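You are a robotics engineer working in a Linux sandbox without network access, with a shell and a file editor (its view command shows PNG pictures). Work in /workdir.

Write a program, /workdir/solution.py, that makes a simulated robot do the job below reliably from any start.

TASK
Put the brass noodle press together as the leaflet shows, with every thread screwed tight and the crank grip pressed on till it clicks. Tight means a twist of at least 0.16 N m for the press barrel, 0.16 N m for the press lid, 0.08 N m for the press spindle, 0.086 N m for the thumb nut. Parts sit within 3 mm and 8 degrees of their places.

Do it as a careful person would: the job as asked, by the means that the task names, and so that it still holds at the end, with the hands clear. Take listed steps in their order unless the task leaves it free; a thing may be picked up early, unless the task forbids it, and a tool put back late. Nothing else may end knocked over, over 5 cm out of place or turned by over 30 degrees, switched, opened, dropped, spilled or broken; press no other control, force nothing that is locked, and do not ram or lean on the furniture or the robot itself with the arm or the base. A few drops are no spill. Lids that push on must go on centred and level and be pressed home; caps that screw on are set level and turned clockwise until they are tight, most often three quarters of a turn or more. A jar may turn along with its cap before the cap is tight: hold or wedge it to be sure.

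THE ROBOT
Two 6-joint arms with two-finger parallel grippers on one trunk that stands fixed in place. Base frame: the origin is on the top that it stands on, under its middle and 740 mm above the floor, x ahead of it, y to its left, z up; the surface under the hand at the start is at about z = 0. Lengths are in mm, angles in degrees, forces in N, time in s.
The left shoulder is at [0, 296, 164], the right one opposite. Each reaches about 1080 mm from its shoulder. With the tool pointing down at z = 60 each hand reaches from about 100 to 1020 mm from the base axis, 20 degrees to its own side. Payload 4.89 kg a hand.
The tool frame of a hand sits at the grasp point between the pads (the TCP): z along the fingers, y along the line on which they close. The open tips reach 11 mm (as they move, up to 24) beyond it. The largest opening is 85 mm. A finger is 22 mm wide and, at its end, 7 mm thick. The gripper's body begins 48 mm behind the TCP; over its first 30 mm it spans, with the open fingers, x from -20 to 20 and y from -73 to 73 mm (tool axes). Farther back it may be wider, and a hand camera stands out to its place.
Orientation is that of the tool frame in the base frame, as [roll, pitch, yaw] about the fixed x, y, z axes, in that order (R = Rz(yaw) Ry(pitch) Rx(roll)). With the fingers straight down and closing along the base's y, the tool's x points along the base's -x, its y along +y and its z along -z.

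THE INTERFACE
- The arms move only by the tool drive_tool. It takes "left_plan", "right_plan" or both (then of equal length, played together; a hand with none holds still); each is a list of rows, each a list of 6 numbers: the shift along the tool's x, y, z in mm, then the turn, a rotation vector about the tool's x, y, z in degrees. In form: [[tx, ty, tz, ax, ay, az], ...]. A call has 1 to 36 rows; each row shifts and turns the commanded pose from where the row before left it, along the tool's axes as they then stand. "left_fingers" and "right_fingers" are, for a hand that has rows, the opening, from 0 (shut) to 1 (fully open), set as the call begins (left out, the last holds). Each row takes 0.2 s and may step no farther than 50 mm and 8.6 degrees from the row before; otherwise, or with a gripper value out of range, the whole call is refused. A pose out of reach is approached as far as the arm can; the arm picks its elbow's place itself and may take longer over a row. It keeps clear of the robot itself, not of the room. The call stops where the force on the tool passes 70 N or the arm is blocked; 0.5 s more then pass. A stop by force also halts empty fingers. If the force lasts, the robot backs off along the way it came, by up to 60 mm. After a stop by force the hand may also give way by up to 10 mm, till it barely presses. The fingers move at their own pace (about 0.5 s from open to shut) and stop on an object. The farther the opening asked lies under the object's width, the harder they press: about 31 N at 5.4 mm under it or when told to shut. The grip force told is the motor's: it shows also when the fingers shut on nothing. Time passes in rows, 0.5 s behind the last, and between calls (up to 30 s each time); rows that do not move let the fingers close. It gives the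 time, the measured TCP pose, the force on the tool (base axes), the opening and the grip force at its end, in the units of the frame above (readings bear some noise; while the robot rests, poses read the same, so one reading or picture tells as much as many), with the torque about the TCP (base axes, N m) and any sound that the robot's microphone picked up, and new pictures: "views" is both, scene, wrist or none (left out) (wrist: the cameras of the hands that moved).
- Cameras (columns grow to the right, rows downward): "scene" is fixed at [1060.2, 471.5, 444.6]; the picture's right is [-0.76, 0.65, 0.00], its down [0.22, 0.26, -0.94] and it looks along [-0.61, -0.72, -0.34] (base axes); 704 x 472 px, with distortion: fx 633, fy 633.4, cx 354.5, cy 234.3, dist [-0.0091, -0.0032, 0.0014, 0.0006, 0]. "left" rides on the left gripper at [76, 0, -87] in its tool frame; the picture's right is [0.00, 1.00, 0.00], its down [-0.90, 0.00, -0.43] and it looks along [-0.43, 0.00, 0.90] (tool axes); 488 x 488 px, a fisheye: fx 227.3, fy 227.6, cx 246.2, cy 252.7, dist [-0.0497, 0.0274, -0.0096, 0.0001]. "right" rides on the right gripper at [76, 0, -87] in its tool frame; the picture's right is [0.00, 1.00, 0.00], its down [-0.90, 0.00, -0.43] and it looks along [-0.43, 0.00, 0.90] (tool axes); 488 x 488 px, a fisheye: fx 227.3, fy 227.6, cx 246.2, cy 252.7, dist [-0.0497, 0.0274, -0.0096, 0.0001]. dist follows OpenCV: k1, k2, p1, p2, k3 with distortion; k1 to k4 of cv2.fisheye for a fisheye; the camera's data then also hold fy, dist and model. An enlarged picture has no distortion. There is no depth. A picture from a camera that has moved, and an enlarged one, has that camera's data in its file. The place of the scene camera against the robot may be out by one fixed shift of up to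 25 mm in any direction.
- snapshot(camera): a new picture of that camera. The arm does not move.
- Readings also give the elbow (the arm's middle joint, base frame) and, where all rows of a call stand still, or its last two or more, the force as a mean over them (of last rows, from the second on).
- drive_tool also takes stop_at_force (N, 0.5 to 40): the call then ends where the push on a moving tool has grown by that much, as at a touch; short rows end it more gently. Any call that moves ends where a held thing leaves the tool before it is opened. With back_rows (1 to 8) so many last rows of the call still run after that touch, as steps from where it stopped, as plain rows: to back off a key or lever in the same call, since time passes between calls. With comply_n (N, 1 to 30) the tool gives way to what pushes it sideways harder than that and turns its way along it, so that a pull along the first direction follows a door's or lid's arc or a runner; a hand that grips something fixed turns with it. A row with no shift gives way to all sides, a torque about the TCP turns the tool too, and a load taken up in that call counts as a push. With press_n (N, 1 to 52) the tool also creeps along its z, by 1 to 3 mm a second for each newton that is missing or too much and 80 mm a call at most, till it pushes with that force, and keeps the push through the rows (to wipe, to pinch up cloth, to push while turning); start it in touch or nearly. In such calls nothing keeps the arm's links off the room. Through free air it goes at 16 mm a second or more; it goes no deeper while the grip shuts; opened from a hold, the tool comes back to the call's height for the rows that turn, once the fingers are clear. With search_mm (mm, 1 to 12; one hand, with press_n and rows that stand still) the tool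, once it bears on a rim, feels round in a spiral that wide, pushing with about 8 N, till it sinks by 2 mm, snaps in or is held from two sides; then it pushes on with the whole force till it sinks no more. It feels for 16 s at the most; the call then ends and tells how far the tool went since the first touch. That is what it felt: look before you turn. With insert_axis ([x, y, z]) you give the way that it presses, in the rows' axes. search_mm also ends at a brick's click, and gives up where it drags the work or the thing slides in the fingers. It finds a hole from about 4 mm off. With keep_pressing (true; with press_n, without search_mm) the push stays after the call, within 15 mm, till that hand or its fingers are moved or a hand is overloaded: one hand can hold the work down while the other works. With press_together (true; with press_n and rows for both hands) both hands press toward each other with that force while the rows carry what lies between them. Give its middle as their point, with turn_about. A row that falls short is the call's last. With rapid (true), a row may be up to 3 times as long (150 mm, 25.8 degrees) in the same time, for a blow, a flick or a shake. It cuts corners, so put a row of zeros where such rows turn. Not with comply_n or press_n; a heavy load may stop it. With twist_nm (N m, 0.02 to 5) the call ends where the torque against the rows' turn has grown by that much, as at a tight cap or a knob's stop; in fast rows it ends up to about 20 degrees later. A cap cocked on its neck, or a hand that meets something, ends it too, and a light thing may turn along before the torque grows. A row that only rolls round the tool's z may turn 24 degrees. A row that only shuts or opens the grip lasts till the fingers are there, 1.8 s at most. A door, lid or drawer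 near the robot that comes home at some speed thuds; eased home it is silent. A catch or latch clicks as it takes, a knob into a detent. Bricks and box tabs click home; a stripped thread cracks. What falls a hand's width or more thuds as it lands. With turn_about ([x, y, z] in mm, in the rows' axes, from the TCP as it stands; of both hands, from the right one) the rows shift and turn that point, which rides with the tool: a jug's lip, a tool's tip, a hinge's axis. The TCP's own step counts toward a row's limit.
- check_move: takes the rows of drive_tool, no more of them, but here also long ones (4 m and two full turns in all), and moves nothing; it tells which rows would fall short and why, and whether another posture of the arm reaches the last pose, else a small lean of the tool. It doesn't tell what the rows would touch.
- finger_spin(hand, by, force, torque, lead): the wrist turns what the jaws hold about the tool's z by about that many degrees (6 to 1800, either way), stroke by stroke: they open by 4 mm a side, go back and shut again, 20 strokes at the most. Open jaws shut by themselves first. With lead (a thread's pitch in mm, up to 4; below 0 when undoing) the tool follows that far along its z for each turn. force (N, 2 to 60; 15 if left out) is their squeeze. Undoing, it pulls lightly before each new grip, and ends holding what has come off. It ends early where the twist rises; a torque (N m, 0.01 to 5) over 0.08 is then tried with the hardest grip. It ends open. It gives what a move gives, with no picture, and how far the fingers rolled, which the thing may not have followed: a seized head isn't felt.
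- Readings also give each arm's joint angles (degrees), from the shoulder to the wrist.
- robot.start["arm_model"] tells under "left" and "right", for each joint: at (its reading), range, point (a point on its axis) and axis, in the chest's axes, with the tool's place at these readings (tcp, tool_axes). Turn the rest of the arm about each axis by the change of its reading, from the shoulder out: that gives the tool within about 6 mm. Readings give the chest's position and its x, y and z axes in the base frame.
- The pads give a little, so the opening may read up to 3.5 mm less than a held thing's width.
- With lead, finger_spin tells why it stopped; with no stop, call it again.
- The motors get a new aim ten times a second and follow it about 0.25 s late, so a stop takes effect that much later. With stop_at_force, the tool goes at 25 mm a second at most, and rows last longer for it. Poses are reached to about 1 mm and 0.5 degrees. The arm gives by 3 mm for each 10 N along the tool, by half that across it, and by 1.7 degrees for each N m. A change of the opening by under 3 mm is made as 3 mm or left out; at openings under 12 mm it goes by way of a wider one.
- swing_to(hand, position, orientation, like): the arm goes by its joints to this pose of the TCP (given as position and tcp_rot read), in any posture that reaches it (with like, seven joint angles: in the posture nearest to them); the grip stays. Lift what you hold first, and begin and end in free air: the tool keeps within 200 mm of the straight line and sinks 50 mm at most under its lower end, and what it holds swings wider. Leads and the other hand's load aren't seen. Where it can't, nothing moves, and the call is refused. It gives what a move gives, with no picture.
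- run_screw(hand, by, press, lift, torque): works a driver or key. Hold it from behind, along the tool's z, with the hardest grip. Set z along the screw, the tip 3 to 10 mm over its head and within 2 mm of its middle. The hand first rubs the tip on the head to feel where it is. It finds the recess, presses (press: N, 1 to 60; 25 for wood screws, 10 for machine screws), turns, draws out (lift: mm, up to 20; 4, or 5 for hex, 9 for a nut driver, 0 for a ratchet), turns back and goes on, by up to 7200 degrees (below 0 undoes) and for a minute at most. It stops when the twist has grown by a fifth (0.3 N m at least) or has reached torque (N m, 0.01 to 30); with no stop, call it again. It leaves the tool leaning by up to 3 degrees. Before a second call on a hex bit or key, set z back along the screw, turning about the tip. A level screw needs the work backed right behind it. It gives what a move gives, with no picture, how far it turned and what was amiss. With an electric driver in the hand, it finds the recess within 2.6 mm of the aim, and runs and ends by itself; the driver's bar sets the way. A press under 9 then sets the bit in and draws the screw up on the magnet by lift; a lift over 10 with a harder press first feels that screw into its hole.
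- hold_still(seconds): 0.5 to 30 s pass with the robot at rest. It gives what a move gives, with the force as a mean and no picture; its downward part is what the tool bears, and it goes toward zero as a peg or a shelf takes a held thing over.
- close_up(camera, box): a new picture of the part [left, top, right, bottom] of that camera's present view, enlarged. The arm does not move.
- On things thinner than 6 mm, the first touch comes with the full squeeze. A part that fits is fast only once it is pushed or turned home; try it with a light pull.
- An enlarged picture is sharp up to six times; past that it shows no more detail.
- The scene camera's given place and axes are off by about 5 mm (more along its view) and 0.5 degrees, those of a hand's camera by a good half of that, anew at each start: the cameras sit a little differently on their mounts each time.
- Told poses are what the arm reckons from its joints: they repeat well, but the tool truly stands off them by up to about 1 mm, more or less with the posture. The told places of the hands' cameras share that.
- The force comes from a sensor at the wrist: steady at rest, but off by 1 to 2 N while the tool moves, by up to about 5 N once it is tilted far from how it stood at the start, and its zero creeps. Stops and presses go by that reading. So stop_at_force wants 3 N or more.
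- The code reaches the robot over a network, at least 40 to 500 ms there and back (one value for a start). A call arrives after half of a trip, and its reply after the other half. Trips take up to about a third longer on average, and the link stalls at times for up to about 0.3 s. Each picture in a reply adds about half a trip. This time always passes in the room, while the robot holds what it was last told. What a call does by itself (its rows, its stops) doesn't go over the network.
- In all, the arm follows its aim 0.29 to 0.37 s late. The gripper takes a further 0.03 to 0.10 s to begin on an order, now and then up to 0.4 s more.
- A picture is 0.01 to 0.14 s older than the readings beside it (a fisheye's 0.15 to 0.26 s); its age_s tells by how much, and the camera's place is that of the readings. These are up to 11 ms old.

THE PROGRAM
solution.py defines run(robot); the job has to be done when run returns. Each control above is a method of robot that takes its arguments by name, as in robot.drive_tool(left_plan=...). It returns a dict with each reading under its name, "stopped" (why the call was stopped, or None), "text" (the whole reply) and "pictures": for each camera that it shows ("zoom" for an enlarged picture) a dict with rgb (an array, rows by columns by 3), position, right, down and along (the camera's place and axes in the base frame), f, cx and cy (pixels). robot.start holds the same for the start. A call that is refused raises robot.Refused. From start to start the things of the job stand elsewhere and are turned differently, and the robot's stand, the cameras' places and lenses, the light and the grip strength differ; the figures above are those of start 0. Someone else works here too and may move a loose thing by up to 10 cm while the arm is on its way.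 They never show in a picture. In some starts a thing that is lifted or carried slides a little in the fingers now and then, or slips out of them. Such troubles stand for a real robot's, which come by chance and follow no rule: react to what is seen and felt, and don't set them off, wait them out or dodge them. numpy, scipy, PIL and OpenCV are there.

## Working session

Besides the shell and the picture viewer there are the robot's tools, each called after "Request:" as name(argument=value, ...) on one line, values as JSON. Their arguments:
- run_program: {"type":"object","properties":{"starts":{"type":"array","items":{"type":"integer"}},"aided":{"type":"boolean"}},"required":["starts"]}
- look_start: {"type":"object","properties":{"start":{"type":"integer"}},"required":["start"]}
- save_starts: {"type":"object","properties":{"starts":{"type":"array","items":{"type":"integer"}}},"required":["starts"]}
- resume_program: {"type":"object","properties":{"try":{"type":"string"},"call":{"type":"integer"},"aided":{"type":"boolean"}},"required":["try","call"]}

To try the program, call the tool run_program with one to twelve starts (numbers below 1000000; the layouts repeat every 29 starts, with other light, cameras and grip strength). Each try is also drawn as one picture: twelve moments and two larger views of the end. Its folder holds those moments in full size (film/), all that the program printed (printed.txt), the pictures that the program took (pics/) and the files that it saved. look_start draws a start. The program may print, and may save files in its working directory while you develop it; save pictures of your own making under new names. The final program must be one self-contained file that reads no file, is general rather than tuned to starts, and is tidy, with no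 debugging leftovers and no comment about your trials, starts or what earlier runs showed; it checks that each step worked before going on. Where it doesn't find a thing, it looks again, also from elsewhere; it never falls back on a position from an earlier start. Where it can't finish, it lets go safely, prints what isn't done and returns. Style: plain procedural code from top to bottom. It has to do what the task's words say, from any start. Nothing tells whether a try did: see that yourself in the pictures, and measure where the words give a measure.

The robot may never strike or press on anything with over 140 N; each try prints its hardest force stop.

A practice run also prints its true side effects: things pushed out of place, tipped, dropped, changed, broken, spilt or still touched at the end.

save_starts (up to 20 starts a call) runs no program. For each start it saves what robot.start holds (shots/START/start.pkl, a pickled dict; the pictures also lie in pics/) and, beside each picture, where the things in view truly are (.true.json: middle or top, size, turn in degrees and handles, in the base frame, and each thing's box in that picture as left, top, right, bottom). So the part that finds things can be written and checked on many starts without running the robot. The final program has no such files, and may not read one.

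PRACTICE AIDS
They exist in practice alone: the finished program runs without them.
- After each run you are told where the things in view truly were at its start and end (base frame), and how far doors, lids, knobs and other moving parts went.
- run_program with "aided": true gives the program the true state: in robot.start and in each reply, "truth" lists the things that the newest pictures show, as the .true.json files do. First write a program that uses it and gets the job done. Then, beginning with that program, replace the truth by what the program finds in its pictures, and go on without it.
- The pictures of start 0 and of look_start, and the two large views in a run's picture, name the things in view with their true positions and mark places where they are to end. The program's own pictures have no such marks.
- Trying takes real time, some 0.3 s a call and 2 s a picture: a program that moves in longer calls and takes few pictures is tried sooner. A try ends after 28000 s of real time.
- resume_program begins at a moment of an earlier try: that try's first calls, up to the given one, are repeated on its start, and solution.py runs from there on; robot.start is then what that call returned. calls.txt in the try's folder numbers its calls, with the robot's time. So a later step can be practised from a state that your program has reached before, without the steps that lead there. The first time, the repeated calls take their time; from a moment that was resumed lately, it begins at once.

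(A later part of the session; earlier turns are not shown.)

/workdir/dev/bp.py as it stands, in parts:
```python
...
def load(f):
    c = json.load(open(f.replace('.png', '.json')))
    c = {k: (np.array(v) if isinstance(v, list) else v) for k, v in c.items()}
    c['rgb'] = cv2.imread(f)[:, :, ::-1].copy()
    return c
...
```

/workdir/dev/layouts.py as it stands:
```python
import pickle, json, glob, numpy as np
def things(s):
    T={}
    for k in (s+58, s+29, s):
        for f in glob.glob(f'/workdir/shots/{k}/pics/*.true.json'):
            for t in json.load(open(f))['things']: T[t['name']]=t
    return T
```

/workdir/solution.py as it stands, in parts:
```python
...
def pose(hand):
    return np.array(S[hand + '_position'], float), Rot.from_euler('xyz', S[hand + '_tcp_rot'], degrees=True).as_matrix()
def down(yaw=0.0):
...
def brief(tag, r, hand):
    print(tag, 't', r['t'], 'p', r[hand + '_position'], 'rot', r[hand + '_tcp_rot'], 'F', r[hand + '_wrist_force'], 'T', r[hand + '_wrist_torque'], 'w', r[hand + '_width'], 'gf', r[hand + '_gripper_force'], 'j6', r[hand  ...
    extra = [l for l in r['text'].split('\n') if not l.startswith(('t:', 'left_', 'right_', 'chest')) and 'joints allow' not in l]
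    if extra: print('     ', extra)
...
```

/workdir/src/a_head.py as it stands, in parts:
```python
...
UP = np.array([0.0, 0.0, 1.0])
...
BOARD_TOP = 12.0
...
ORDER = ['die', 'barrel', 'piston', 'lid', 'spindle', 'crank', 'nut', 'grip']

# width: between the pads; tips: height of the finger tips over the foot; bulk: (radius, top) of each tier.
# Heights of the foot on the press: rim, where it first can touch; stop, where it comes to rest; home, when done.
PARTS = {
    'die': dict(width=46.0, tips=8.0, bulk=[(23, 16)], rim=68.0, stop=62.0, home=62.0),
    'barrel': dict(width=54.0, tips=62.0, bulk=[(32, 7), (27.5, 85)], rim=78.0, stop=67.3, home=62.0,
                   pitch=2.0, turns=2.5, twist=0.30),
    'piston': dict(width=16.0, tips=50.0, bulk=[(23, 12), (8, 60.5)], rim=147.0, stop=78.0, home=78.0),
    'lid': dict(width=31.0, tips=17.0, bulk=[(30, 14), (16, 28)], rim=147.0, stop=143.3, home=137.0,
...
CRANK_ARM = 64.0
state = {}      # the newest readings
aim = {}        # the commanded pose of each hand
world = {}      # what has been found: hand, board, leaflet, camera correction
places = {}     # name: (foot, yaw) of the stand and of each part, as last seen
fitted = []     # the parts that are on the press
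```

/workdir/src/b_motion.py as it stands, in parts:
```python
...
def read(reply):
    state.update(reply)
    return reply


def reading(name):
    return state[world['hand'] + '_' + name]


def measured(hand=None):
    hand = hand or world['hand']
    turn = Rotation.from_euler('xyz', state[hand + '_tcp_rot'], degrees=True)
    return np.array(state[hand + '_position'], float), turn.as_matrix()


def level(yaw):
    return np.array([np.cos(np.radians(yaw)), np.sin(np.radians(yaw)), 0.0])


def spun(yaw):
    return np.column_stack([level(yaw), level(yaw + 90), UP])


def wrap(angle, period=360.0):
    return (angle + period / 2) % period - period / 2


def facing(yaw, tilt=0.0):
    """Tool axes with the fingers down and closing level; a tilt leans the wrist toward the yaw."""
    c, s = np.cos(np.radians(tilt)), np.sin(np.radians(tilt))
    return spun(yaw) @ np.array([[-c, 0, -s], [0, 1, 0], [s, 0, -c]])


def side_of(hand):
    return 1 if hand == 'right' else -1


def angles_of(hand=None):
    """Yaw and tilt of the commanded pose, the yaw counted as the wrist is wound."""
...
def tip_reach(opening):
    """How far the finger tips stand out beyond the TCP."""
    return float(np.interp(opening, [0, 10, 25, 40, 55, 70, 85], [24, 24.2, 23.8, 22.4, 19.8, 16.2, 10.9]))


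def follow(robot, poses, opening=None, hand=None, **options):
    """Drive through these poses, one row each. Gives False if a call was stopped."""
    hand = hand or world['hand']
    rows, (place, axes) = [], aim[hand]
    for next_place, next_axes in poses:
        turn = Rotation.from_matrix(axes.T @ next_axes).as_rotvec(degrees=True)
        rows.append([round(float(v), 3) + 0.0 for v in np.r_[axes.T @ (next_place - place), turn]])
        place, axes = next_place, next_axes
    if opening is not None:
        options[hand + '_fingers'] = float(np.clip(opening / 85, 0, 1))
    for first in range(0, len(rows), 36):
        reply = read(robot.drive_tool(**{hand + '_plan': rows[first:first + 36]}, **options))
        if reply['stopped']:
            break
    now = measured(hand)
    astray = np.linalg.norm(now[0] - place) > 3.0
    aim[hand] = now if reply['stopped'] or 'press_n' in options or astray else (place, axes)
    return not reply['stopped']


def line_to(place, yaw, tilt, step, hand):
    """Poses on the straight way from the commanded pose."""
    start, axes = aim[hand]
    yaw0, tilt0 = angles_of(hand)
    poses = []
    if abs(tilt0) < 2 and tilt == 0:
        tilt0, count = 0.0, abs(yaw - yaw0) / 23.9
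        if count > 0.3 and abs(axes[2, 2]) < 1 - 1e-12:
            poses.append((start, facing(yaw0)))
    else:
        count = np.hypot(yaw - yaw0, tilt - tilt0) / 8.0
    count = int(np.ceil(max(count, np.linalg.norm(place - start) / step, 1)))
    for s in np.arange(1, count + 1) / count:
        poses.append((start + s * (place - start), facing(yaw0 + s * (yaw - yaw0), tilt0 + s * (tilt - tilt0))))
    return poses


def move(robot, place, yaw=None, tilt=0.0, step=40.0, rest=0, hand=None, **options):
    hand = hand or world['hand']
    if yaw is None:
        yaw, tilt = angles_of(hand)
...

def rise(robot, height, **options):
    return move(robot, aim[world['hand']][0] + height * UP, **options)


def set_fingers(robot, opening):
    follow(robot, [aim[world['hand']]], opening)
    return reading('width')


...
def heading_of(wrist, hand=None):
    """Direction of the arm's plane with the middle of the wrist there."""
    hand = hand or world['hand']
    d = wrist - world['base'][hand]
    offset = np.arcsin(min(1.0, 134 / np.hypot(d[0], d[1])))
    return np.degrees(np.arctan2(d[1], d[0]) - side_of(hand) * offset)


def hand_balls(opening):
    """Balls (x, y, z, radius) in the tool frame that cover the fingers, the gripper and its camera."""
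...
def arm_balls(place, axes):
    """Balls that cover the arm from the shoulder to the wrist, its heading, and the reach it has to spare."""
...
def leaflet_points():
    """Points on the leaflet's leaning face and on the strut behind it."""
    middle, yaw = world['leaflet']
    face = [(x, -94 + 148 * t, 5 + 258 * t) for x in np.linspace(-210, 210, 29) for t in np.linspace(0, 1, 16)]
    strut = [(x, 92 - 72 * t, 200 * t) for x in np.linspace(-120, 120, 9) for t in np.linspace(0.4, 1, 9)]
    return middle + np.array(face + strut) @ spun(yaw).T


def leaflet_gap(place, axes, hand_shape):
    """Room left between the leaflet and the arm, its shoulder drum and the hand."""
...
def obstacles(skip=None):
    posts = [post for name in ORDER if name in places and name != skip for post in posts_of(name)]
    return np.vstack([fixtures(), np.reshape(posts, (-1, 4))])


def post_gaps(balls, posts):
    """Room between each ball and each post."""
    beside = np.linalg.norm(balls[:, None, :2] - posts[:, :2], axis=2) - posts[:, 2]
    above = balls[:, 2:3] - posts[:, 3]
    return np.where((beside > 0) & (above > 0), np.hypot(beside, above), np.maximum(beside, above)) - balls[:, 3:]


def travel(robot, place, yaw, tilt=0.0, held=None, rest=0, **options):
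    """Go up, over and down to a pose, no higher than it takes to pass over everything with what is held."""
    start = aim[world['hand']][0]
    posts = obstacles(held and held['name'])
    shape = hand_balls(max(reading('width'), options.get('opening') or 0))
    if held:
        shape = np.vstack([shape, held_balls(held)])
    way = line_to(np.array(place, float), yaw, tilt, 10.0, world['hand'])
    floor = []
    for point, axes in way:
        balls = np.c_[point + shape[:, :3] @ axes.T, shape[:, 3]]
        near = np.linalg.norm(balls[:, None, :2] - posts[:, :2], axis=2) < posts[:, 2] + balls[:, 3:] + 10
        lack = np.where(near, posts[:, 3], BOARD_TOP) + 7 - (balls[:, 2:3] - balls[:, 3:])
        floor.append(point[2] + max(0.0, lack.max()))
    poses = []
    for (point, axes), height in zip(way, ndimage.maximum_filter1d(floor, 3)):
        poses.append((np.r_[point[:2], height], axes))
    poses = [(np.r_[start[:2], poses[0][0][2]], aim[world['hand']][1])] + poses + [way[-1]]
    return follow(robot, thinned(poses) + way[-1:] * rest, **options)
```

```bash
cd /workdir/src && python3 - <<'E'
s=open('b_motion.py').read()
a=s.index('def follow('); b=s.index('def rise(')
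s=s[:a]+'''def follow(robot, poses, opening=None, hand=None, **options):
    """Drive through these poses, as a rule one row each. Gives False if a call was stopped."""
    hand = hand or world['hand']
    rows, (place, axes) = [], aim[hand]
    for next_place, next_axes in poses:
        turn = Rotation.from_matrix(axes.T @ next_axes).as_rotvec(degrees=True)
        count = int(np.linalg.norm(turn) / (24.0 if np.hypot(turn[0], turn[1]) < 4e-4 else 8.5)) + 1
        for _ in range(count):
            row = np.r_[axes.T @ (next_place - place), turn] / count
            rows.append([round(float(v), 3) + 0.0 for v in row])
            axes = axes @ Rotation.from_rotvec(turn / count, degrees=True).as_matrix()
        place, axes = next_place, next_axes
    if opening is not None:
        options[hand + '_fingers'] = float(np.clip(opening / 85, 0, 1))
    for first in range(0, len(rows), 36):
        reply = read(robot.drive_tool(**{hand + '_plan': rows[first:first + 36]}, **options))
        if reply['stopped']:
            break
    now = measured(hand)
    astray = np.linalg.norm(now[0] - place) > 4.0
    aim[hand] = now if reply['stopped'] or 'press_n' in options or astray else (place, axes)
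    return not reply['stopped']


def line(start, end, step):
    """Poses on the straight way between two (place, yaw, tilt)."""
    start, end = np.r_[start[0], start[1:]], np.r_[end[0], end[1:]]
    change = np.abs(end - start)
    count = int(np.ceil(max(np.linalg.norm(change[:3]) / step, change[3] / 23.9, change[4] / 8.0)))
    way = [start + (end - start) * (i + 1) / count for i in range(count)]
    return [(w[:3], facing(w[3], w[4])) for w in way]


def stance(hand=None):
    """The commanded pose as (place, yaw, tilt)."""
    yaw, tilt = angles_of(hand)
    return aim[hand or world['hand']][0], yaw, tilt if abs(tilt) > 1 else 0.0


def move(robot, place, yaw=None, tilt=0.0, step=40.0, rest=0, hand=None, **options):
    """Go straight to a pose, or only to a place if no yaw is given, and stand still there for some rows."""
    start = stance(hand)
    end = (np.array(place, float), *(start[1:] if yaw is None else (yaw, tilt)))
    poses = line(start, end, step)[:-1] + [(end[0], facing(*end[1:]))] * (1 + rest)
    return follow(robot, poses, hand=hand, **options)


'''+s[b:]
a=s.index('def travel(')
s=s[:a]+'''def held_balls(held):
    """Balls in the tool frame that cover the underside of the held part."""
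    foot, axes = held['foot'], facing(0, held['tilt'])
    if held['name'] == 'crank':
        spots = [(s, 0, 8) for s in np.linspace(-3, CRANK_ARM + 3, 8)]
    else:
        radius = PARTS[held['name']]['bulk'][0][0]
        spots = [(radius - 8) * level(a) + 8 * UP for a in range(0, 360, 45)]
    return np.c_[foot + np.array(spots) @ axes, np.full(len(spots), 8.0)]


def travel(robot, place, yaw, tilt=0.0, held=None, rest=0, **options):
    """Go up, over and down to a pose, no higher than it takes to pass over everything."""
    start, end = stance(), (np.array(place, float), yaw, tilt)
    posts = obstacles(held and held['name'])
    shape = hand_balls(max(reading('width'), options.get('opening') or 0))
    if held:
        shape = np.vstack([shape, held_balls(held)])
    floor = 0.0
    for point, axes in [(start[0], facing(*start[1:]))] + line(start, end, 10.0):
        balls = np.c_[point + shape[:, :3] @ axes.T, shape[:, 3]]
        near = np.linalg.norm(balls[:, None, :2] - posts[:, :2], axis=2) < posts[:, 2] + balls[:, 3:] + 10
        tops = np.where(near, posts[:, 3], BOARD_TOP).max(axis=1)
        floor = max(floor, point[2] + (tops + 8 - balls[:, 2] + balls[:, 3]).max())
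    above = [(np.r_[p[:2], max(p[2], floor)], *angles) for p, *angles in (start, end)]
    step = 30.0 if held else 40.0
    poses = line(start, above[0], step) + line(above[0], above[1], step) + line(above[1], end, step)
    return follow(robot, poses[:-1] + [(end[0], facing(yaw, tilt))] * (1 + rest), **options)
'''
open('b_motion.py','w').write(s)
E
cat > d_job.py <<'E'
# ---------------------------------------------------------------- taking a part

def grasp_point(name, tilt):
    """Where the part's foot is to lie in the tool frame."""
    part = PARTS[name]
    tips = part['tips'] if tilt == 0 else max(4.0, 0.8 * part['tips'] - 4) + 10 * (name in ('lid', 'spindle'))
    pinch = np.array([-min(8.0, 0.3 * tilt), 0, tip_reach(part['width'])])
    along = np.array([10.0, 0, 0]) if name == 'crank' else 0
    return pinch + along - tips * facing(0, tilt)[2]


def grasp_choices(name, foot, tilts):
    """Ways to take a part standing there, as (cost, yaw, tilt, opening, room from the leaflet), the best first."""
    part, posts, choices = PARTS[name], obstacles(name), []
    for tilt in tilts:
        around = heading_of(foot + 120 * np.sin(np.radians(tilt)) * level(90 * side_of(world['hand'])))
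        yaws = around + np.arange(-150, 151, 15.0)
        if name == 'crank':
            yaws = [around + wrap(places[name][1] - around)]
        for yaw in yaws:
            axes = facing(yaw, tilt)
            place = foot - axes @ grasp_point(name, tilt)
            arm, heading, spare = arm_balls(place, axes)
            eye = place + axes @ [76, 0, -87] + 40 * UP
            sight = np.array([(*(eye + s * (foot + 10 * UP - eye)), 6) for s in np.linspace(0.2, 0.85, 8)])
            hidden = post_gaps(sight, posts).min() < 0
            room = leaflet_gap(place, axes, hand_balls(85))
            cost = (0.2 * tilt + 15 * (tilt > 0) + 0.01 * abs(yaw - heading) + 6 * hidden + 2 * max(0, 10 - room)
                    + 10 * max(0, 15 - spare) + 10 * max(0, 15 - post_gaps(arm, posts).min()))
            for margin in (8.0, 5.0, 3.0):
                opening = part['width'] + 2 * margin
                shape = hand_balls(opening)
                gap = post_gaps(np.c_[place + shape[:, :3] @ axes.T, shape[:, 3]], posts).min()
                tight = 0.3 * max(0, 15 - gap) + 8 * max(0, 4 - gap) + 1.5 * (8 - margin)
                choices.append((cost + tight, yaw, tilt, opening, room))
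    return sorted(choices)


def best_grasp(name):
    choices = grasp_choices(name, places[name][0], [0])
    if choices[0][0] > 15 and name != 'crank':
        choices = sorted(choices + grasp_choices(name, places[name][0], [15, 25, 35, 45]))
    return choices[0][1:4]


def pick(robot, name):
    """Look at the part from close by and take it. Gives how it lies in the hand, or None."""
    part = PARTS[name]
    yaw, tilt, opening = best_grasp(name)
    axes, local = facing(yaw, tilt), grasp_point(name, tilt)
    hover = (part['bulk'][-1][1] - part['tips'] + 25) * UP
    travel(robot, places[name][0] - axes @ local + hover, yaw, tilt, opening=opening, rest=1, stop_at_force=None)
    expected = places[name][0]
    if not see_loose(robot, name):
        places.pop(name)
        return None
    if np.linalg.norm(places[name][0] - expected) > 10:
        return None
    if name == 'crank':
        yaw += wrap(places[name][1] - yaw)
        axes = facing(yaw)
    target = places[name][0] - axes @ local
    move(robot, target + hover - 15 * UP, yaw, tilt)
    reached = move(robot, target, step=5, rest=1, stop_at_force=5)
    if not (reached and see_between(robot, name)):
        move(robot, target + hover, step=15)
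        return None
    if abs(set_fingers(robot, 0) - part['width']) > 4:
        set_fingers(robot, opening)
        move(robot, target + hover, step=15)
        return None
    return see_taken(robot, name, tilt)


def free_spot(name):
    """The nearest free place on the board where the part can be taken from straight above."""
    middle, yaw = world['board']
    radius = PARTS[name]['bulk'][0][0]
    grid = np.array([(x, y, BOARD_TOP) for x in np.arange(-320, 321, 20) for y in np.arange(-130, 131, 20)])
    spots = np.r_[middle[:2], 0] + grid @ spun(yaw).T
    gaps = post_gaps(np.c_[spots, np.full(len(spots), radius)], obstacles(name)).min(axis=1)
    costs = []
    for spot, gap in zip(spots[gaps > 10], gaps[gaps > 10]):
        axes = facing(heading_of(spot) + 90 * side_of(world['hand']))
        place = spot - axes @ grasp_point(name, 0)
        room = leaflet_gap(place, axes, hand_balls(85))
        far = max(0, 40 - arm_balls(place, axes)[2])
        costs.append(np.linalg.norm(spot - places[name][0]) + 30 * max(0, 14 - room) + 8 * max(0, 40 - gap) + 30 * far)
    return spots[gaps > 10][np.argmin(costs)]


def put_down(robot, held, spot, yaw):
    """Stand the held part on the board."""
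    name, tilt = held['name'], held['tilt']
    target = spot - facing(yaw, tilt) @ held['foot']
    if travel(robot, target + 12 * UP, yaw, tilt, held):
        move(robot, target - 3 * UP, step=2, stop_at_force=3)
        rise(robot, 0.8)
    set_fingers(robot, PARTS[name]['width'] + 12)
    places[name] = (spot, yaw)
    rise(robot, PARTS[name]['bulk'][-1][1] - PARTS[name]['tips'] + 25, step=15)


# ---------------------------------------------------------------- setting it on the press

def holding(name):
    return abs(reading('width') - PARTS[name]['width']) < 4 and reading('gripper_force') > 5


def foot_of(held):
    place, axes = measured()
    return place + axes @ held['foot']


def start_yaw(name):
    """The hand's yaw for setting the part on."""
    heading = heading_of(world['target'])
    if name == 'crank':
        wanted = world['square'] + 90 * np.round((world['board'][1] - world['square']) / 90)
        return heading + wrap(wanted - heading)
    return heading + (150 if 'pitch' in PARTS[name] else 0)


def carry(robot, held, yaw):
    """Bring the held part over its seat: low across the board, then up beside the press."""
    name = held['name']
    target = np.r_[world['target'][:2], PARTS[name]['rim'] + 12] - facing(yaw, held['tilt']) @ held['foot']
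    start = aim[world['hand']][0]
    away = np.linalg.norm((start - target)[:2])
    if away > 200:
        beside = np.r_[target[:2] + (start - target)[:2] * 160 / away, start[2] + 10]
        posts = obstacles(name)
        near = np.linalg.norm(posts[:, :2] - beside[:2], axis=1) < posts[:, 2] + 70
        beside[2] += max(posts[near, 3], default=BOARD_TOP) - places[name][0][2]
        if not travel(robot, beside, angles_of()[0], held['tilt'], held):
            return False
    return travel(robot, target, yaw, held['tilt'], held, rest=1) and holding(name)


def insert(robot, held, yaw):
    """Lower the part into its seat, feeling for it where it lands on a rim."""
    part, hand = PARTS[held['name']], world['hand']
    axes = facing(yaw, held['tilt'])
    down = [float(v) for v in -axes[2]]
    above = np.r_[world['target'][:2], part['rim'] + 3.5]
    move(robot, above - axes @ held['foot'], yaw, held['tilt'], step=5, rest=1)
    miss = foot_of(held) - above
    level_at = [aim[hand][0] - np.r_[0.7 * miss[:2], miss[2]] + (z - above[2]) * UP
                for z in (part['rim'] - 4, part['stop'] + 5, part['stop'] - 2)]
    poses, start = [], stance()
    for place, step in zip(level_at, (1.5, 4.0, 1.2)):
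        if place[2] < start[0][2] and place[2] >= level_at[2][2]:
            poses += line(start, (place, *start[1:]), step)
            start = (place, *start[1:])
    follow(robot, poses, stop_at_force=4)
    for options in (dict(press_n=7), dict(press_n=8, search_mm=3)):
        if foot_of(held)[2] < part['stop'] + 1.2 or not holding(held['name']):
            break
        follow(robot, [aim[hand]] * 5, insert_axis=down, **options)
        if part['stop'] + 3 < foot_of(held)[2] < part['rim'] - 3:
            move(robot, aim[hand][0] + (part['stop'] - 2 - foot_of(held)[2]) * UP, step=2, stop_at_force=5)
    return holding(held['name']) and foot_of(held)[2] < part['stop'] + 1.5


def turn_down(robot, held, angle, step, pitch, **options):
    """Turn the held part clockwise about its own axis, following its thread. Gives the angle turned."""
    place, yaw, tilt = stance()
    foot = place + facing(yaw, tilt) @ held['foot']
    count = int(np.ceil(abs(angle) / step))
    poses = []
    for turned in np.arange(1, count + 1) * angle / count:
        axes = facing(yaw - turned, tilt)
        poses.append((foot - axes @ held['foot'] - pitch * turned / 360 * UP, axes))
    free = follow(robot, poses, **options)
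    return yaw - angles_of()[0], free


def regrip(robot, held):
    """Let go, wind the wrist back and take the part again from straight above."""
    name, part = held['name'], PARTS[held['name']]
    height = max(foot_of(held)[2], part['home'])
    set_fingers(robot, part['width'] + 9)
    foot, yaw = np.r_[world['target'][:2], height], heading_of(world['target']) + 150
    move(robot, foot - facing(yaw) @ grasp_point(name, 0), yaw)
    zero = reading('wrist_torque')[2]
    set_fingers(robot, 0)
    place, axes = measured()
    return dict(name=name, tilt=0.0, foot=np.array([0, 0, place[2] - height]), zero=zero)


def screw_home(robot, held):
    """Screw the part down stroke by stroke, then tighten it in small steps, reading the twist at rest."""
    name, part = held['name'], PARTS[held['name']]
    total, turned, seated = 360 * part['turns'], 0.0, False
    held['zero'] = 0.0
    for _ in range(int(total / 280) + 7):
        room = angles_of()[0] - heading_of(world['target']) + 150
        if turned < total - 100:
            angle = min(room if held['tilt'] == 0 else 90, total - 70 - turned)
            done, free = turn_down(robot, held, angle, 23.9, part['pitch'], twist_nm=0.1)
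            turned, room, seated = turned + done, room - done, not free
        if not seated and turned >= total - 100 and room > 20 and held['tilt'] == 0:
            done, free = turn_down(robot, held, room, 5.0, part['pitch'], twist_nm=0.08)
            turned, room, seated = turned + done, room - done, not free
        log('stroke', name, round(turned), seated, foot_of(held).round(1), reading('wrist_force'), reading('wrist_torque')[2], reading('width'))
        if seated and foot_of(held)[2] > part['home'] + 1.5:
            seated = False
        while seated and room > -10:
            done, _ = turn_down(robot, held, 3.0, 3.0, part['pitch'])
            turned, room = turned + done, room - done
            log('  creep', round(turned), reading('wrist_torque')[2], held['zero'])
            if reading('wrist_torque')[2] - held['zero'] >= part['twist']:
                return True
        if not holding(name):
            return False
        held.update(regrip(robot, held))
        seated = False
    return False


def let_go(robot, name):
    """Open the fingers and draw them up off the part."""
    part = PARTS[name]
    set_fingers(robot, part['width'] + (4 if name == 'piston' else 10))
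    top = part['home'] + part['bulk'][-1][1] if name != 'crank' else PARTS['grip']['rim']
    place = aim[world['hand']][0]
    move(robot, np.r_[place[:2], max(top, 150.0 * (name == 'piston')) + 50], step=10)


def press_grip(robot):
    """Push the grip home with the shut finger tips."""
    top = PARTS['grip']['stop'] + 40
    move(robot, np.r_[world['target'][:2], top + tip_reach(0) + 12], opening=0, rest=3)
    rise(robot, -16, step=2, stop_at_force=4)
    follow(robot, [aim[world['hand']]] * 10, press_n=27)
    clicked = 'snap' in state['text'] or 'click' in state['text']
    rise(robot, 30, step=15)
    return clicked


def fit_part(robot, name):
    """Fetch one part and fit it, starting over where a step didn't work."""
    for _ in range(8):
        if name not in places and not search(robot, name):
            return False
        held = pick(robot, name)
        if held is None:
            continue
        if held['tilt'] > 0:
            put_down(robot, held, free_spot(name), angles_of()[0])
            continue
        yaw = start_yaw(name)
        if not (carry(robot, held, yaw) and see_held(robot, held)):
            log('LOST', name, state['stopped'], state['text'][-300:])
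            if not holding(name):
                places.pop(name)
                continue
        if not insert(robot, held, yaw):
            log('NOT IN', name, foot_of(held).round(1))
            if holding(name):
                rise(robot, PARTS[name]['rim'] + 15 - foot_of(held)[2], step=10)
                put_down(robot, held, free_spot(name), yaw)
            else:
                places.pop(name)
            continue
        log('in', name, foot_of(held).round(1), reading('wrist_force'))
        tight = screw_home(robot, held) if 'pitch' in PARTS[name] else True
        let_go(robot, name)
        places[name] = (np.r_[world['target'][:2], PARTS[name]['home']], yaw)
        if name == 'grip':
            tight = press_grip(robot)
        log('tight', name, tight)
        fitted.append(name)
        return see_fitted(robot, name)
    return False


def run(robot):
    read(robot.start)
    for hand in ('left', 'right'):
        aim[hand] = measured(hand)
    world['base'] = {hand: np.array(state['chest position']) + state['arm_model'][hand]['point'][0]
                     for hand in ('left', 'right')}
    if not look_around(robot):
        return
    for name in ORDER:
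        if not fit_part(robot, name):
            print('not done:', name)
            break
E
cat > /workdir/dev/aid.py <<'E'


# ================================================================ development aids
import pickle
RECORD = []
LOG = open('log.txt', 'w')


def log(*a):
    print('%.0f' % state.get('t', 0), *a, file=LOG, flush=True)
    if str(a[0]).isupper():
        print('%.0f' % state.get('t', 0), *[str(x)[:150] for x in a])


def truth(name):
    for t in state.get('truth') or []:
        if t['name'].endswith(name):
            return t


class Recorder:
    def __init__(self, robot):
        self.robot, self.start, self.Refused = robot, robot.start, robot.Refused
        self.tag = ''
        self.keep('start', {}, robot.start)

    def keep(self, method, kw, r):
        e = {k: v for k, v in r.items() if k != 'pictures'}
        e.update(method=method, kw=kw, tag=TAG[-1], pictures={})
        for k, c in (r.get('pictures') or {}).items():
            e['pictures'][k] = dict(c, rgb=cv2.imencode('.png', c['rgb'])[1].tobytes())
        RECORD.append(e)
        extra = [l for l in r['text'].split('\n') if not l.startswith(('t:', 'left_', 'right_', 'chest')) and 'joints allow' not in l]
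        if method == 'drive_tool' and (r['stopped'] or extra):
            print('%.0f' % r['t'], '   .', {k: v for k, v in kw.items() if 'plan' not in k}, r['stopped'], '|', ' / '.join(extra)[:400], file=LOG, flush=True)

    def __getattr__(self, method):
        def call(**kw):
            kw = {k: v for k, v in kw.items() if v is not None}
            r = getattr(self.robot, method)(**kw)
            self.keep(method, kw, r)
            return r
        return call


TAG = ['']


def tagged(fn):
    def wrapped(*a, **k):
        what = [x if isinstance(x, str) else x['name'] for x in a if isinstance(x, str) or (isinstance(x, dict) and 'name' in x)]
        TAG.append(' '.join([fn.__name__] + what))
        try:
            return fn(*a, **k)
        finally:
            TAG.pop()
    return wrapped


for _n in [n for n in list(globals()) if n.startswith('see_') or n in ('search', 'look_around', 'calibrate', 'survey')]:
    globals()[_n] = tagged(globals()[_n])
_run = run


def run(robot):
    try:
        _run(Recorder(robot))
    except Exception:
        import traceback
        print(traceback.format_exc()[-900:])
    finally:
        pickle.dump(RECORD, open('record.pkl', 'wb'))
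E
cat > /workdir/dev/c_truth.py <<'E'
def mount_of(hand):
    return world['mount'][hand]


def fisheye_pixels(cam, points):
    d = (np.asarray(points, float) - cam['position']) @ np.column_stack([cam['right'], cam['down'], cam['along']])
    off = np.hypot(d[..., 0], d[..., 1]) + 1e-9
    a = np.arctan2(off, d[..., 2])
    bent = a * np.polyval([*cam['dist'][::-1], 1], a * a) / off
    return np.stack([cam['cx'] + cam['f'] * bent * d[..., 0], cam['cy'] + cam['fy'] * bent * d[..., 1]], -1)


def zoom(robot, middle, radius):
    hand = world['hand']
    place, axes = measured()
    lens = world['lens']
    cam = dict(lens, position=place + axes @ lens['position'], **{k: axes @ lens[k] for k in ('right', 'down', 'along')})
    u, v = fisheye_pixels(cam, middle)
    half = np.clip(cam['f'] * radius / np.linalg.norm(middle - cam['position']), 41, 130)
    u, v = np.clip([u, v], half, 488 - half)
    box = [int(round(x)) for x in (u - half, v - half, u + half, v + half)]
    return read(robot.close_up(camera=hand, box=box))['pictures']['zoom']


def true_place(name):
    t = truth(name)
    if t is None:
        return None
    c = np.array(t['centre'], float)
    if name == 'crank':
        return np.r_[c[:2] - 31.3 * level(t['yaw'])[:2], t['foot_top_z'][0]], t['yaw']
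    return np.r_[c[:2], t['foot_top_z'][0]], t['yaw']


def part_zoom(robot, name, foot, yaw=0):
    h = PARTS[name]['bulk'][-1][1]
    r = PARTS[name]['bulk'][0][0]
    if name == 'crank':
        return zoom(robot, foot + 25 * level(yaw) + 10 * UP, 55)
    return zoom(robot, foot + h / 2 * UP, max(r + 12, 0.35 * h + r + 5))


def tlog(tag, name):
    t = truth(name)
    p, R = measured()
    if t:
        log(tag, name, 'true', t['centre'], 'yaw', t['yaw'], 'tilt', t['tilt'], t['foot_top_z'], 'in tool', (R.T @ (np.array(t['centre']) - p)).round(1), 'w', reading('width'))
    else:
        log(tag, name, 'no truth')
    return t


def see_loose(robot, name):
    part_zoom(robot, name, *places[name])
    t = tlog('look', name)
    if t is None or t['tilt'] > 10:
        return False
    places[name] = true_place(name)
    return True


def see_between(robot, name):
    part_zoom(robot, name, *places[name])
    t = tlog('between', name)
    ok = t is not None and np.linalg.norm(true_place(name)[0] - places[name][0]) < 3
    if not ok:
        log('MOVED', name)
    return ok


def see_taken(robot, name, tilt):
    part_zoom(robot, name, *places[name])
    tlog('taken', name)
    p, R = measured()
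    foot = R.T @ (places[name][0] - p)
    foot[1] = 0
    t = truth(name)
    return dict(name=name, tilt=tilt, foot=foot, ref=t and R.T @ (np.array(t['centre']) - p))


def see_held(robot, held):
    name = held['name']
    part_zoom(robot, name, foot_of(held), angles_of()[0])
    t = tlog('held', name)
    if t is None or held['ref'] is None:
        return True
    p, R = measured()
    d = R.T @ (np.array(t['centre']) - p) - held['ref']
    if np.linalg.norm(d) > 1.5 or t['tilt'] > 1:
        log('SLID', name, d.round(1), t['tilt'])
        held['foot'] = held['foot'] + d * [1, 0, 1]
    return True


def see_fitted(robot, name):
    foot, yaw = places[name]
    top = {'die': 78, 'barrel': 147, 'piston': 147, 'lid': 165, 'spindle': 200, 'crank': 210, 'nut': 210, 'grip': 228}[name]
    heading = heading_of(foot)
    spot = foot
    if name == 'nut':
        spot = places['crank'][0] + CRANK_ARM * level(places['crank'][1])
    order = (-90, 90) if angles_of()[0] < heading else (90, -90)
    for y in order:
        move(robot, np.r_[spot[:2], top + 45], heading + y, opening=85, rest=1)
        zoom(robot, np.r_[spot[:2], top - 12], {'barrel': 42, 'piston': 42, 'die': 50, 'lid': 42, 'spindle': 28, 'crank': 30, 'nut': 28, 'grip': 35}[name])
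        if name in ('nut', 'crank', 'grip'):
            zoom(robot, places['crank'][0] + 30 * level(places['crank'][1]) + 15 * UP, 60)
    t = tlog('fitted', name)
    if name == 'spindle':
        world['square'] = t['yaw']
    if name == 'nut':
        t = tlog('fitted', 'crank')
        places['crank'] = (places['crank'][0], t['yaw'])
        world['target'] = places['crank'][0] + CRANK_ARM * level(t['yaw'])
    return True


def search(robot, name):
    yaw = world['board'][1] - 90
    travel(robot, np.r_[places['stand'][0][:2] - 70 * level(yaw)[:2], 290], yaw, opening=85, rest=1)
    read(robot.snapshot(camera=world['hand']))
    t = tlog('SEARCH', name)
    if t is None or t['tilt'] > 10:
        return False
    places[name] = true_place(name)
    return True


def look_around(robot):
    hand = world['hand'] = 'right'
    cam = robot.start['pictures'][hand]
    p, R = measured()
    world['lens'] = dict({k: v for k, v in cam.items() if k != 'rgb'}, position=R.T @ (cam['position'] - p), **{k: R.T @ cam[k] for k in ('right', 'down', 'along')})
    b = truth('board')
    world['board'] = (np.r_[b['centre'][:2], 0], b['yaw'])
    places['stand'] = true_place('stand')
    stand = places['stand'][0]
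    world['target'] = np.r_[stand[:2], 0]
    move(robot, [450, 420, 360], 0, hand='left')
    rise(robot, 330 - aim[hand][0][2])
    heading = heading_of(stand)
    L = truth('leaflet')
    for dx, z, y in ((0, 300, 0), (0, 200, 120), (0, 112, 120), (0, 112, 0), (0, 112, -120), (0, 200, -120)):
        move(robot, np.r_[stand[:2] - (z > 250) * 70 * level(heading)[:2], z], heading + y, rest=1, step=40 if z < 250 else 45)
        zoom(robot, np.r_[stand[:2], 64], 52)
        if z > 150:
            read(robot.snapshot(camera=hand))
            L = truth('leaflet') or L
            for n in ORDER:
                if truth(n):
                    places[n] = true_place(n)
    if L is None:
        L = dict(centre=[225, -140], yaw=88)
    log('leaflet', L)
    world['leaflet'] = (np.r_[L['centre'][:2], 0], L['yaw'])
    world['leaflet points'] = leaflet_points()
    middle, yaw = world['board']
    rise(robot, 80)
    for u, y, tilt in ((220, yaw - 90, 0), (-220, yaw, 25)):
        eye = middle + u * level(yaw) + 357 * UP
        move(robot, eye - facing(y, tilt) @ [76, 0, -87], y, tilt, rest=1)
        read(robot.snapshot(camera=hand))
        for n in ORDER:
            if truth(n):
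                places[n] = true_place(n)
    return True


E
cd /workdir && cat src/a_head.py src/b_motion.py <(echo; echo) dev/c_truth.py src/d_job.py dev/aid.py > solution.py && python3 -m pyflakes solution.py; python3 -c "
import pickle; st=pickle.load(open('shots/0/start.pkl','rb')); print(list(st))"
```

```text
['stopped', 'text', 't', 'left_position', 'left_tcp_rot', 'left_wrist_force', 'left_wrist_torque', 'left_width', 'left_gripper_force', 'left_joint angles', 'left_elbow', 'right_position', 'right_tcp_rot', 'right_wrist_force', 'right_wrist_torque', 'right_width', 'right_gripper_force', 'right_joint angles', 'right_elbow', 'chest position', 'chest axes', 'pictures', 'arm_model']
python3.13: No module named pyflakes
```

```bash
cd /workdir && cat > dev/mock.py <<'E'
import sys, os, pickle, importlib.util, numpy as np, copy
sys.path.insert(0, '/workdir/dev')
from layouts import things
from scipy.spatial.transform import Rotation as Rot
class Mock:
    class Refused(Exception): pass
    def __init__(s, n, M):
        s.M = M; st = pickle.load(open(f'/workdir/shots/{n}/start.pkl', 'rb')); s.T = things(n); s.t = 0; s.st = st
        s.pose = {h: [np.array(st[h + '_position'], float), Rot.from_euler('xyz', st[h + '_tcp_rot'], degrees=True).as_matrix()] for h in ('left', 'right')}
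        s.w = 85.; s.held = None; s.on = {}; s.tz = 0; s.gap = (99, ''); s.rollmax = 0; s.pics = 0; s.pgap = (99, '')
        s.start = dict(st, truth=copy.deepcopy(list(s.T.values())))
    def g(s, k): return [t for n, t in s.T.items() if n.endswith(k)][0]
    def foot(s, k):
        t = s.g(k); c = np.r_[t['centre'][:2], t['foot_top_z'][0]].astype(float)
        return c - (31.3 * s.M.level(t['yaw']) if k == 'crank' else 0)
    def setfoot(s, k, f, yaw):
        t = s.g(k); h = t['foot_top_z'][1] - t['foot_top_z'][0]; t['yaw'] = yaw
        t['centre'] = list(f + (31.3 * s.M.level(yaw) if k == 'crank' else 0) + [0, 0, h / 2]); t['foot_top_z'] = [f[2], f[2] + h]
    def joints(s, h):
        p, R = s.pose[h]; side = 1 if h == 'right' else -1
        d = p - 242 * R[:, 2] - [60, -420 * side, 0]; hd = np.degrees(np.arctan2(d[1], d[0]) - side * np.arcsin(134 / np.hypot(d[0], d[1])))
        a = np.cross(R[:, 2], s.M.level(hd + 90)); roll = np.degrees(np.arctan2(np.cross(a, -R[:, 0]) @ R[:, 2], a @ -R[:, 0]))
        return [side * hd, 0, 0, 0, 0, 0, side * roll]
    def reply(s, stopped=None, text='', pictures={}):
        r = dict(stopped=stopped, text=text, t=s.t, pictures=pictures, truth=copy.deepcopy(list(s.T.values())))
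        for h, (p, R) in s.pose.items():
            r.update({h + '_position': list(p.round(1)), h + '_tcp_rot': list(Rot.from_matrix(R).as_euler('xyz', degrees=True).round(1)), h + '_width': s.w, h + '_gripper_force': 31 if s.held else 0,
                      h + '_wrist_force': [0, 0, 0], h + '_wrist_torque': [0, 0, s.tz], h + '_joint angles': s.joints(h)})
        return r
    def snapshot(s, camera): s.pics += 1; return s.reply(pictures={camera: s.st['pictures'][camera]})
    def close_up(s, camera, box):
        assert 0 <= min(box) and max(box) <= 488, box
        s.pics += 1; return s.reply(pictures={'zoom': dict(rgb=np.zeros((2, 2, 3), np.uint8))})
    def drive_tool(s, **k):
        M = s.M; h = 'right' if 'right_plan' in k else 'left'; rows = np.array(k[h + '_plan']); assert 1 <= len(rows) <= 36; s.t += 0.7
        f = k.get(h + '_fingers'); p, R = s.pose[h]
        if f is not None and h == M.world['hand']:
            if f == 0 and not s.held:
                s.w = 0
                for n in M.ORDER:
                    d = R.T @ (s.foot(n) + [0, 0, M.PARTS[n]['tips']] - p)
                    if np.linalg.norm(d - [0, 0, 23]) < 16 and abs(d[2] - 23) < 14 and (n not in s.on or n == list(s.on)[-1]) and not (n == 'grip' and n in s.on):
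                        s.held = (n, R.T @ (s.foot(n) - p), s.g(n)['yaw'] - np.degrees(np.arctan2(-R[0, 1], R[1, 1]))); s.w = M.PARTS[n]['width']
            elif f > 0: s.held = None; s.w = 85 * f; s.tz = 0
        for row in rows:
            s.t += 0.2
            assert np.linalg.norm(row[:3]) <= 50 and np.linalg.norm(row[3:]) <= (24 if not row[3:5].any() else 8.6), row
            p = p + R @ row[:3]; R = R @ Rot.from_rotvec(row[3:], degrees=True).as_matrix(); s.pose[h] = [p, R]
            j = s.joints(h); s.rollmax = max(s.rollmax, abs(j[6]))
            if h == M.world['hand'] and 'leaflet points' in M.world:
                s.gap = min(s.gap, (round(M.leaflet_gap(p, R, M.hand_balls(s.w))), M.ORDER[min(7, len(M.fitted))]))
                assert M.arm_balls(p, R)[2] > 0, 'reach'
            if s.held:
                n, loc, dy = s.held; ft = p + R @ loc; P = M.PARTS[n]; stop = None
                if np.linalg.norm((ft - s.foot('stand'))[:2]) < 70 and ft[2] > 50 and np.linalg.norm((ft - M.world['target'])[:2]) < 3:
                    if n in s.on and 'pitch' in P:
                        s.on[n] += np.degrees(np.radians(row[5])); s.tz = max(0, s.on[n] - 360 * P['turns']) * 0.006
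                        if 'twist_nm' in k and s.tz > k['twist_nm']: stop = 'twist'
                    elif ft[2] <= P['stop'] and n not in s.on:
                        s.pose[h][0] = p + [0, 0, P['stop'] - ft[2]]; ft[2] = P['stop']; s.on[n] = 0; stop = 'force'
                elif ft[2] < 12 and 'stop_at_force' in k:
                    s.pose[h][0] = p + [0, 0, 12 - ft[2]]; ft[2] = 12; stop = 'force'
                s.setfoot(n, ft, dy + np.degrees(np.arctan2(-R[0, 1], R[1, 1])))
                if stop: return s.reply(stop)
        return s.reply(text='heard: snap' if k.get('press_n', 0) > 20 else '')
if __name__ == '__main__':
    os.makedirs('/tmp/mock', exist_ok=True); os.chdir('/tmp/mock')
    for n in map(int, sys.argv[1:]):
        spec = importlib.util.spec_from_file_location('sol', '/workdir/solution.py'); M = importlib.util.module_from_spec(spec); spec.loader.exec_module(M)
        r = Mock(n, M); import time; t0 = time.time(); M.run(r)
        print(n, 't', round(r.t), 'pics', r.pics, 'fitted', len(M.fitted), 'leaflet gap', r.gap, 'roll', round(r.rollmax), 'cpu', round(time.time() - t0), 'fetch', [l.split()[2] for l in open('log.txt') if ' taken ' in l][:])
E
python3 dev/mock.py 0 3 10 12 2>&1 | cut -c1-400
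```

```text
0 t 421 pics 65 fitted 8 leaflet gap (5, 'lid') roll 150 cpu 3 fetch ['die', 'barrel', 'piston', 'lid', 'spindle', 'crank', 'nut', 'grip']
not done: barrel
3 t 107 pics 33 fitted 1 leaflet gap (10, 'barrel') roll 120 cpu 2 fetch ['die']
not done: barrel
10 t 121 pics 36 fitted 1 leaflet gap (-10, 'die') roll 120 cpu 3 fetch ['die', 'die']
12 t 438 pics 68 fitted 8 leaflet gap (-2, 'piston') roll 155 cpu 4 fetch ['die', 'barrel', 'piston', 'piston', 'lid', 'spindle', 'crank', 'nut', 'grip']
```

```bash
cd /workdir && python3 - <<'E'
s=open('src/a_head.py').read()
for n,t,l in (('die',8,4),('barrel',62,62),('piston',50,42),('lid',17,16.5),('spindle',30,29),('crank',2.5,2.5),('nut',7,4),('grip',22,20)):
    s=s.replace(f"'{n}': dict(width=",f"'{n}': dict(@width=").replace('@width','width')
    import re
    s=re.sub(rf"('{n}': dict\(width=[\d.]+, tips=[\d.]+,)",rf"\1 low={float(l)},",s)
s=s.replace("tips: height of the finger tips over the foot; bulk","tips, low: height of the finger tips over the foot, upright and tilted;\n# bulk")
open('src/a_head.py','w').write(s)
s=open('src/d_job.py').read()
s=s.replace("tips = part['tips'] if tilt == 0 else max(4.0, 0.8 * part['tips'] - 4) + 10 * (name in ('lid', 'spindle'))","tips = part['tips'] if tilt == 0 else part['low']")
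open('src/d_job.py','w').write(s)
E
cat > dev/build_truth.sh <<'E'
cd /workdir && cat src/a_head.py src/b_motion.py <(echo; echo) dev/c_truth.py src/d_job.py dev/aid.py > solution.py
E
bash dev/build_truth.sh; python3 dev/mock.py $(seq 1 19) 2>&1 | sed "s/'//g; s/, spindle, crank, nut, grip//" | cut -c1-200
```

```text
1 t 434 pics 68 fitted 8 leaflet gap (2, barrel) roll 150 cpu 4 fetch [die, barrel, piston, lid, lid]
2 t 434 pics 68 fitted 8 leaflet gap (6, die) roll 150 cpu 4 fetch [die, die, barrel, piston, lid]
3 t 475 pics 74 fitted 8 leaflet gap (-18, piston) roll 150 cpu 6 fetch [die, barrel, barrel, piston, piston, lid, lid]
4 t 439 pics 68 fitted 8 leaflet gap (9, die) roll 150 cpu 4 fetch [die, barrel, piston, piston, lid]
5 t 455 pics 71 fitted 8 leaflet gap (1, die) roll 150 cpu 6 fetch [die, barrel, piston, piston, lid, lid]
6 t 472 pics 74 fitted 8 leaflet gap (-3, barrel) roll 150 cpu 7 fetch [die, die, barrel, barrel, piston, lid, lid]
7 t 421 pics 65 fitted 8 leaflet gap (1, lid) roll 150 cpu 4 fetch [die, barrel, piston, lid]
8 t 420 pics 65 fitted 8 leaflet gap (26, lid) roll 150 cpu 4 fetch [die, barrel, piston, lid]
9 t 424 pics 65 fitted 8 leaflet gap (18, spindle) roll 150 cpu 4 fetch [die, barrel, piston, lid]
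10 t 450 pics 71 fitted 8 leaflet gap (-10, die) roll 150 cpu 5 fetch [die, die, barrel, barrel, piston, lid]
11 t 434 pics 68 fitted 8 leaflet gap (5, lid) roll 150 cpu 4 fetch [die, barrel, piston, piston, lid]
12 t 438 pics 68 fitted 8 leaflet gap (-1, piston) roll 155 cpu 5 fetch [die, barrel, piston, piston, lid]
13 t 465 pics 74 fitted 8 leaflet gap (2, barrel) roll 150 cpu 6 fetch [die, die, barrel, barrel, piston, piston, lid]
14 t 434 pics 68 fitted 8 leaflet gap (9, piston) roll 150 cpu 4 fetch [die, barrel, piston, piston, lid]
15 t 432 pics 68 fitted 8 leaflet gap (11, lid) roll 150 cpu 4 fetch [die, barrel, piston, lid, lid]
16 t 452 pics 71 fitted 8 leaflet gap (-3, piston) roll 150 cpu 5 fetch [die, barrel, piston, piston, lid, lid]
17 t 435 pics 68 fitted 8 leaflet gap (-2, piston) roll 150 cpu 4 fetch [die, barrel, piston, piston, lid]
18 t 451 pics 71 fitted 8 leaflet gap (-11, lid) roll 150 cpu 6 fetch [die, barrel, barrel, piston, lid, lid]
19 t 420 pics 65 fitted 8 leaflet gap (16, piston) roll 150 cpu 3 fetch [die, barrel, piston, lid]
```

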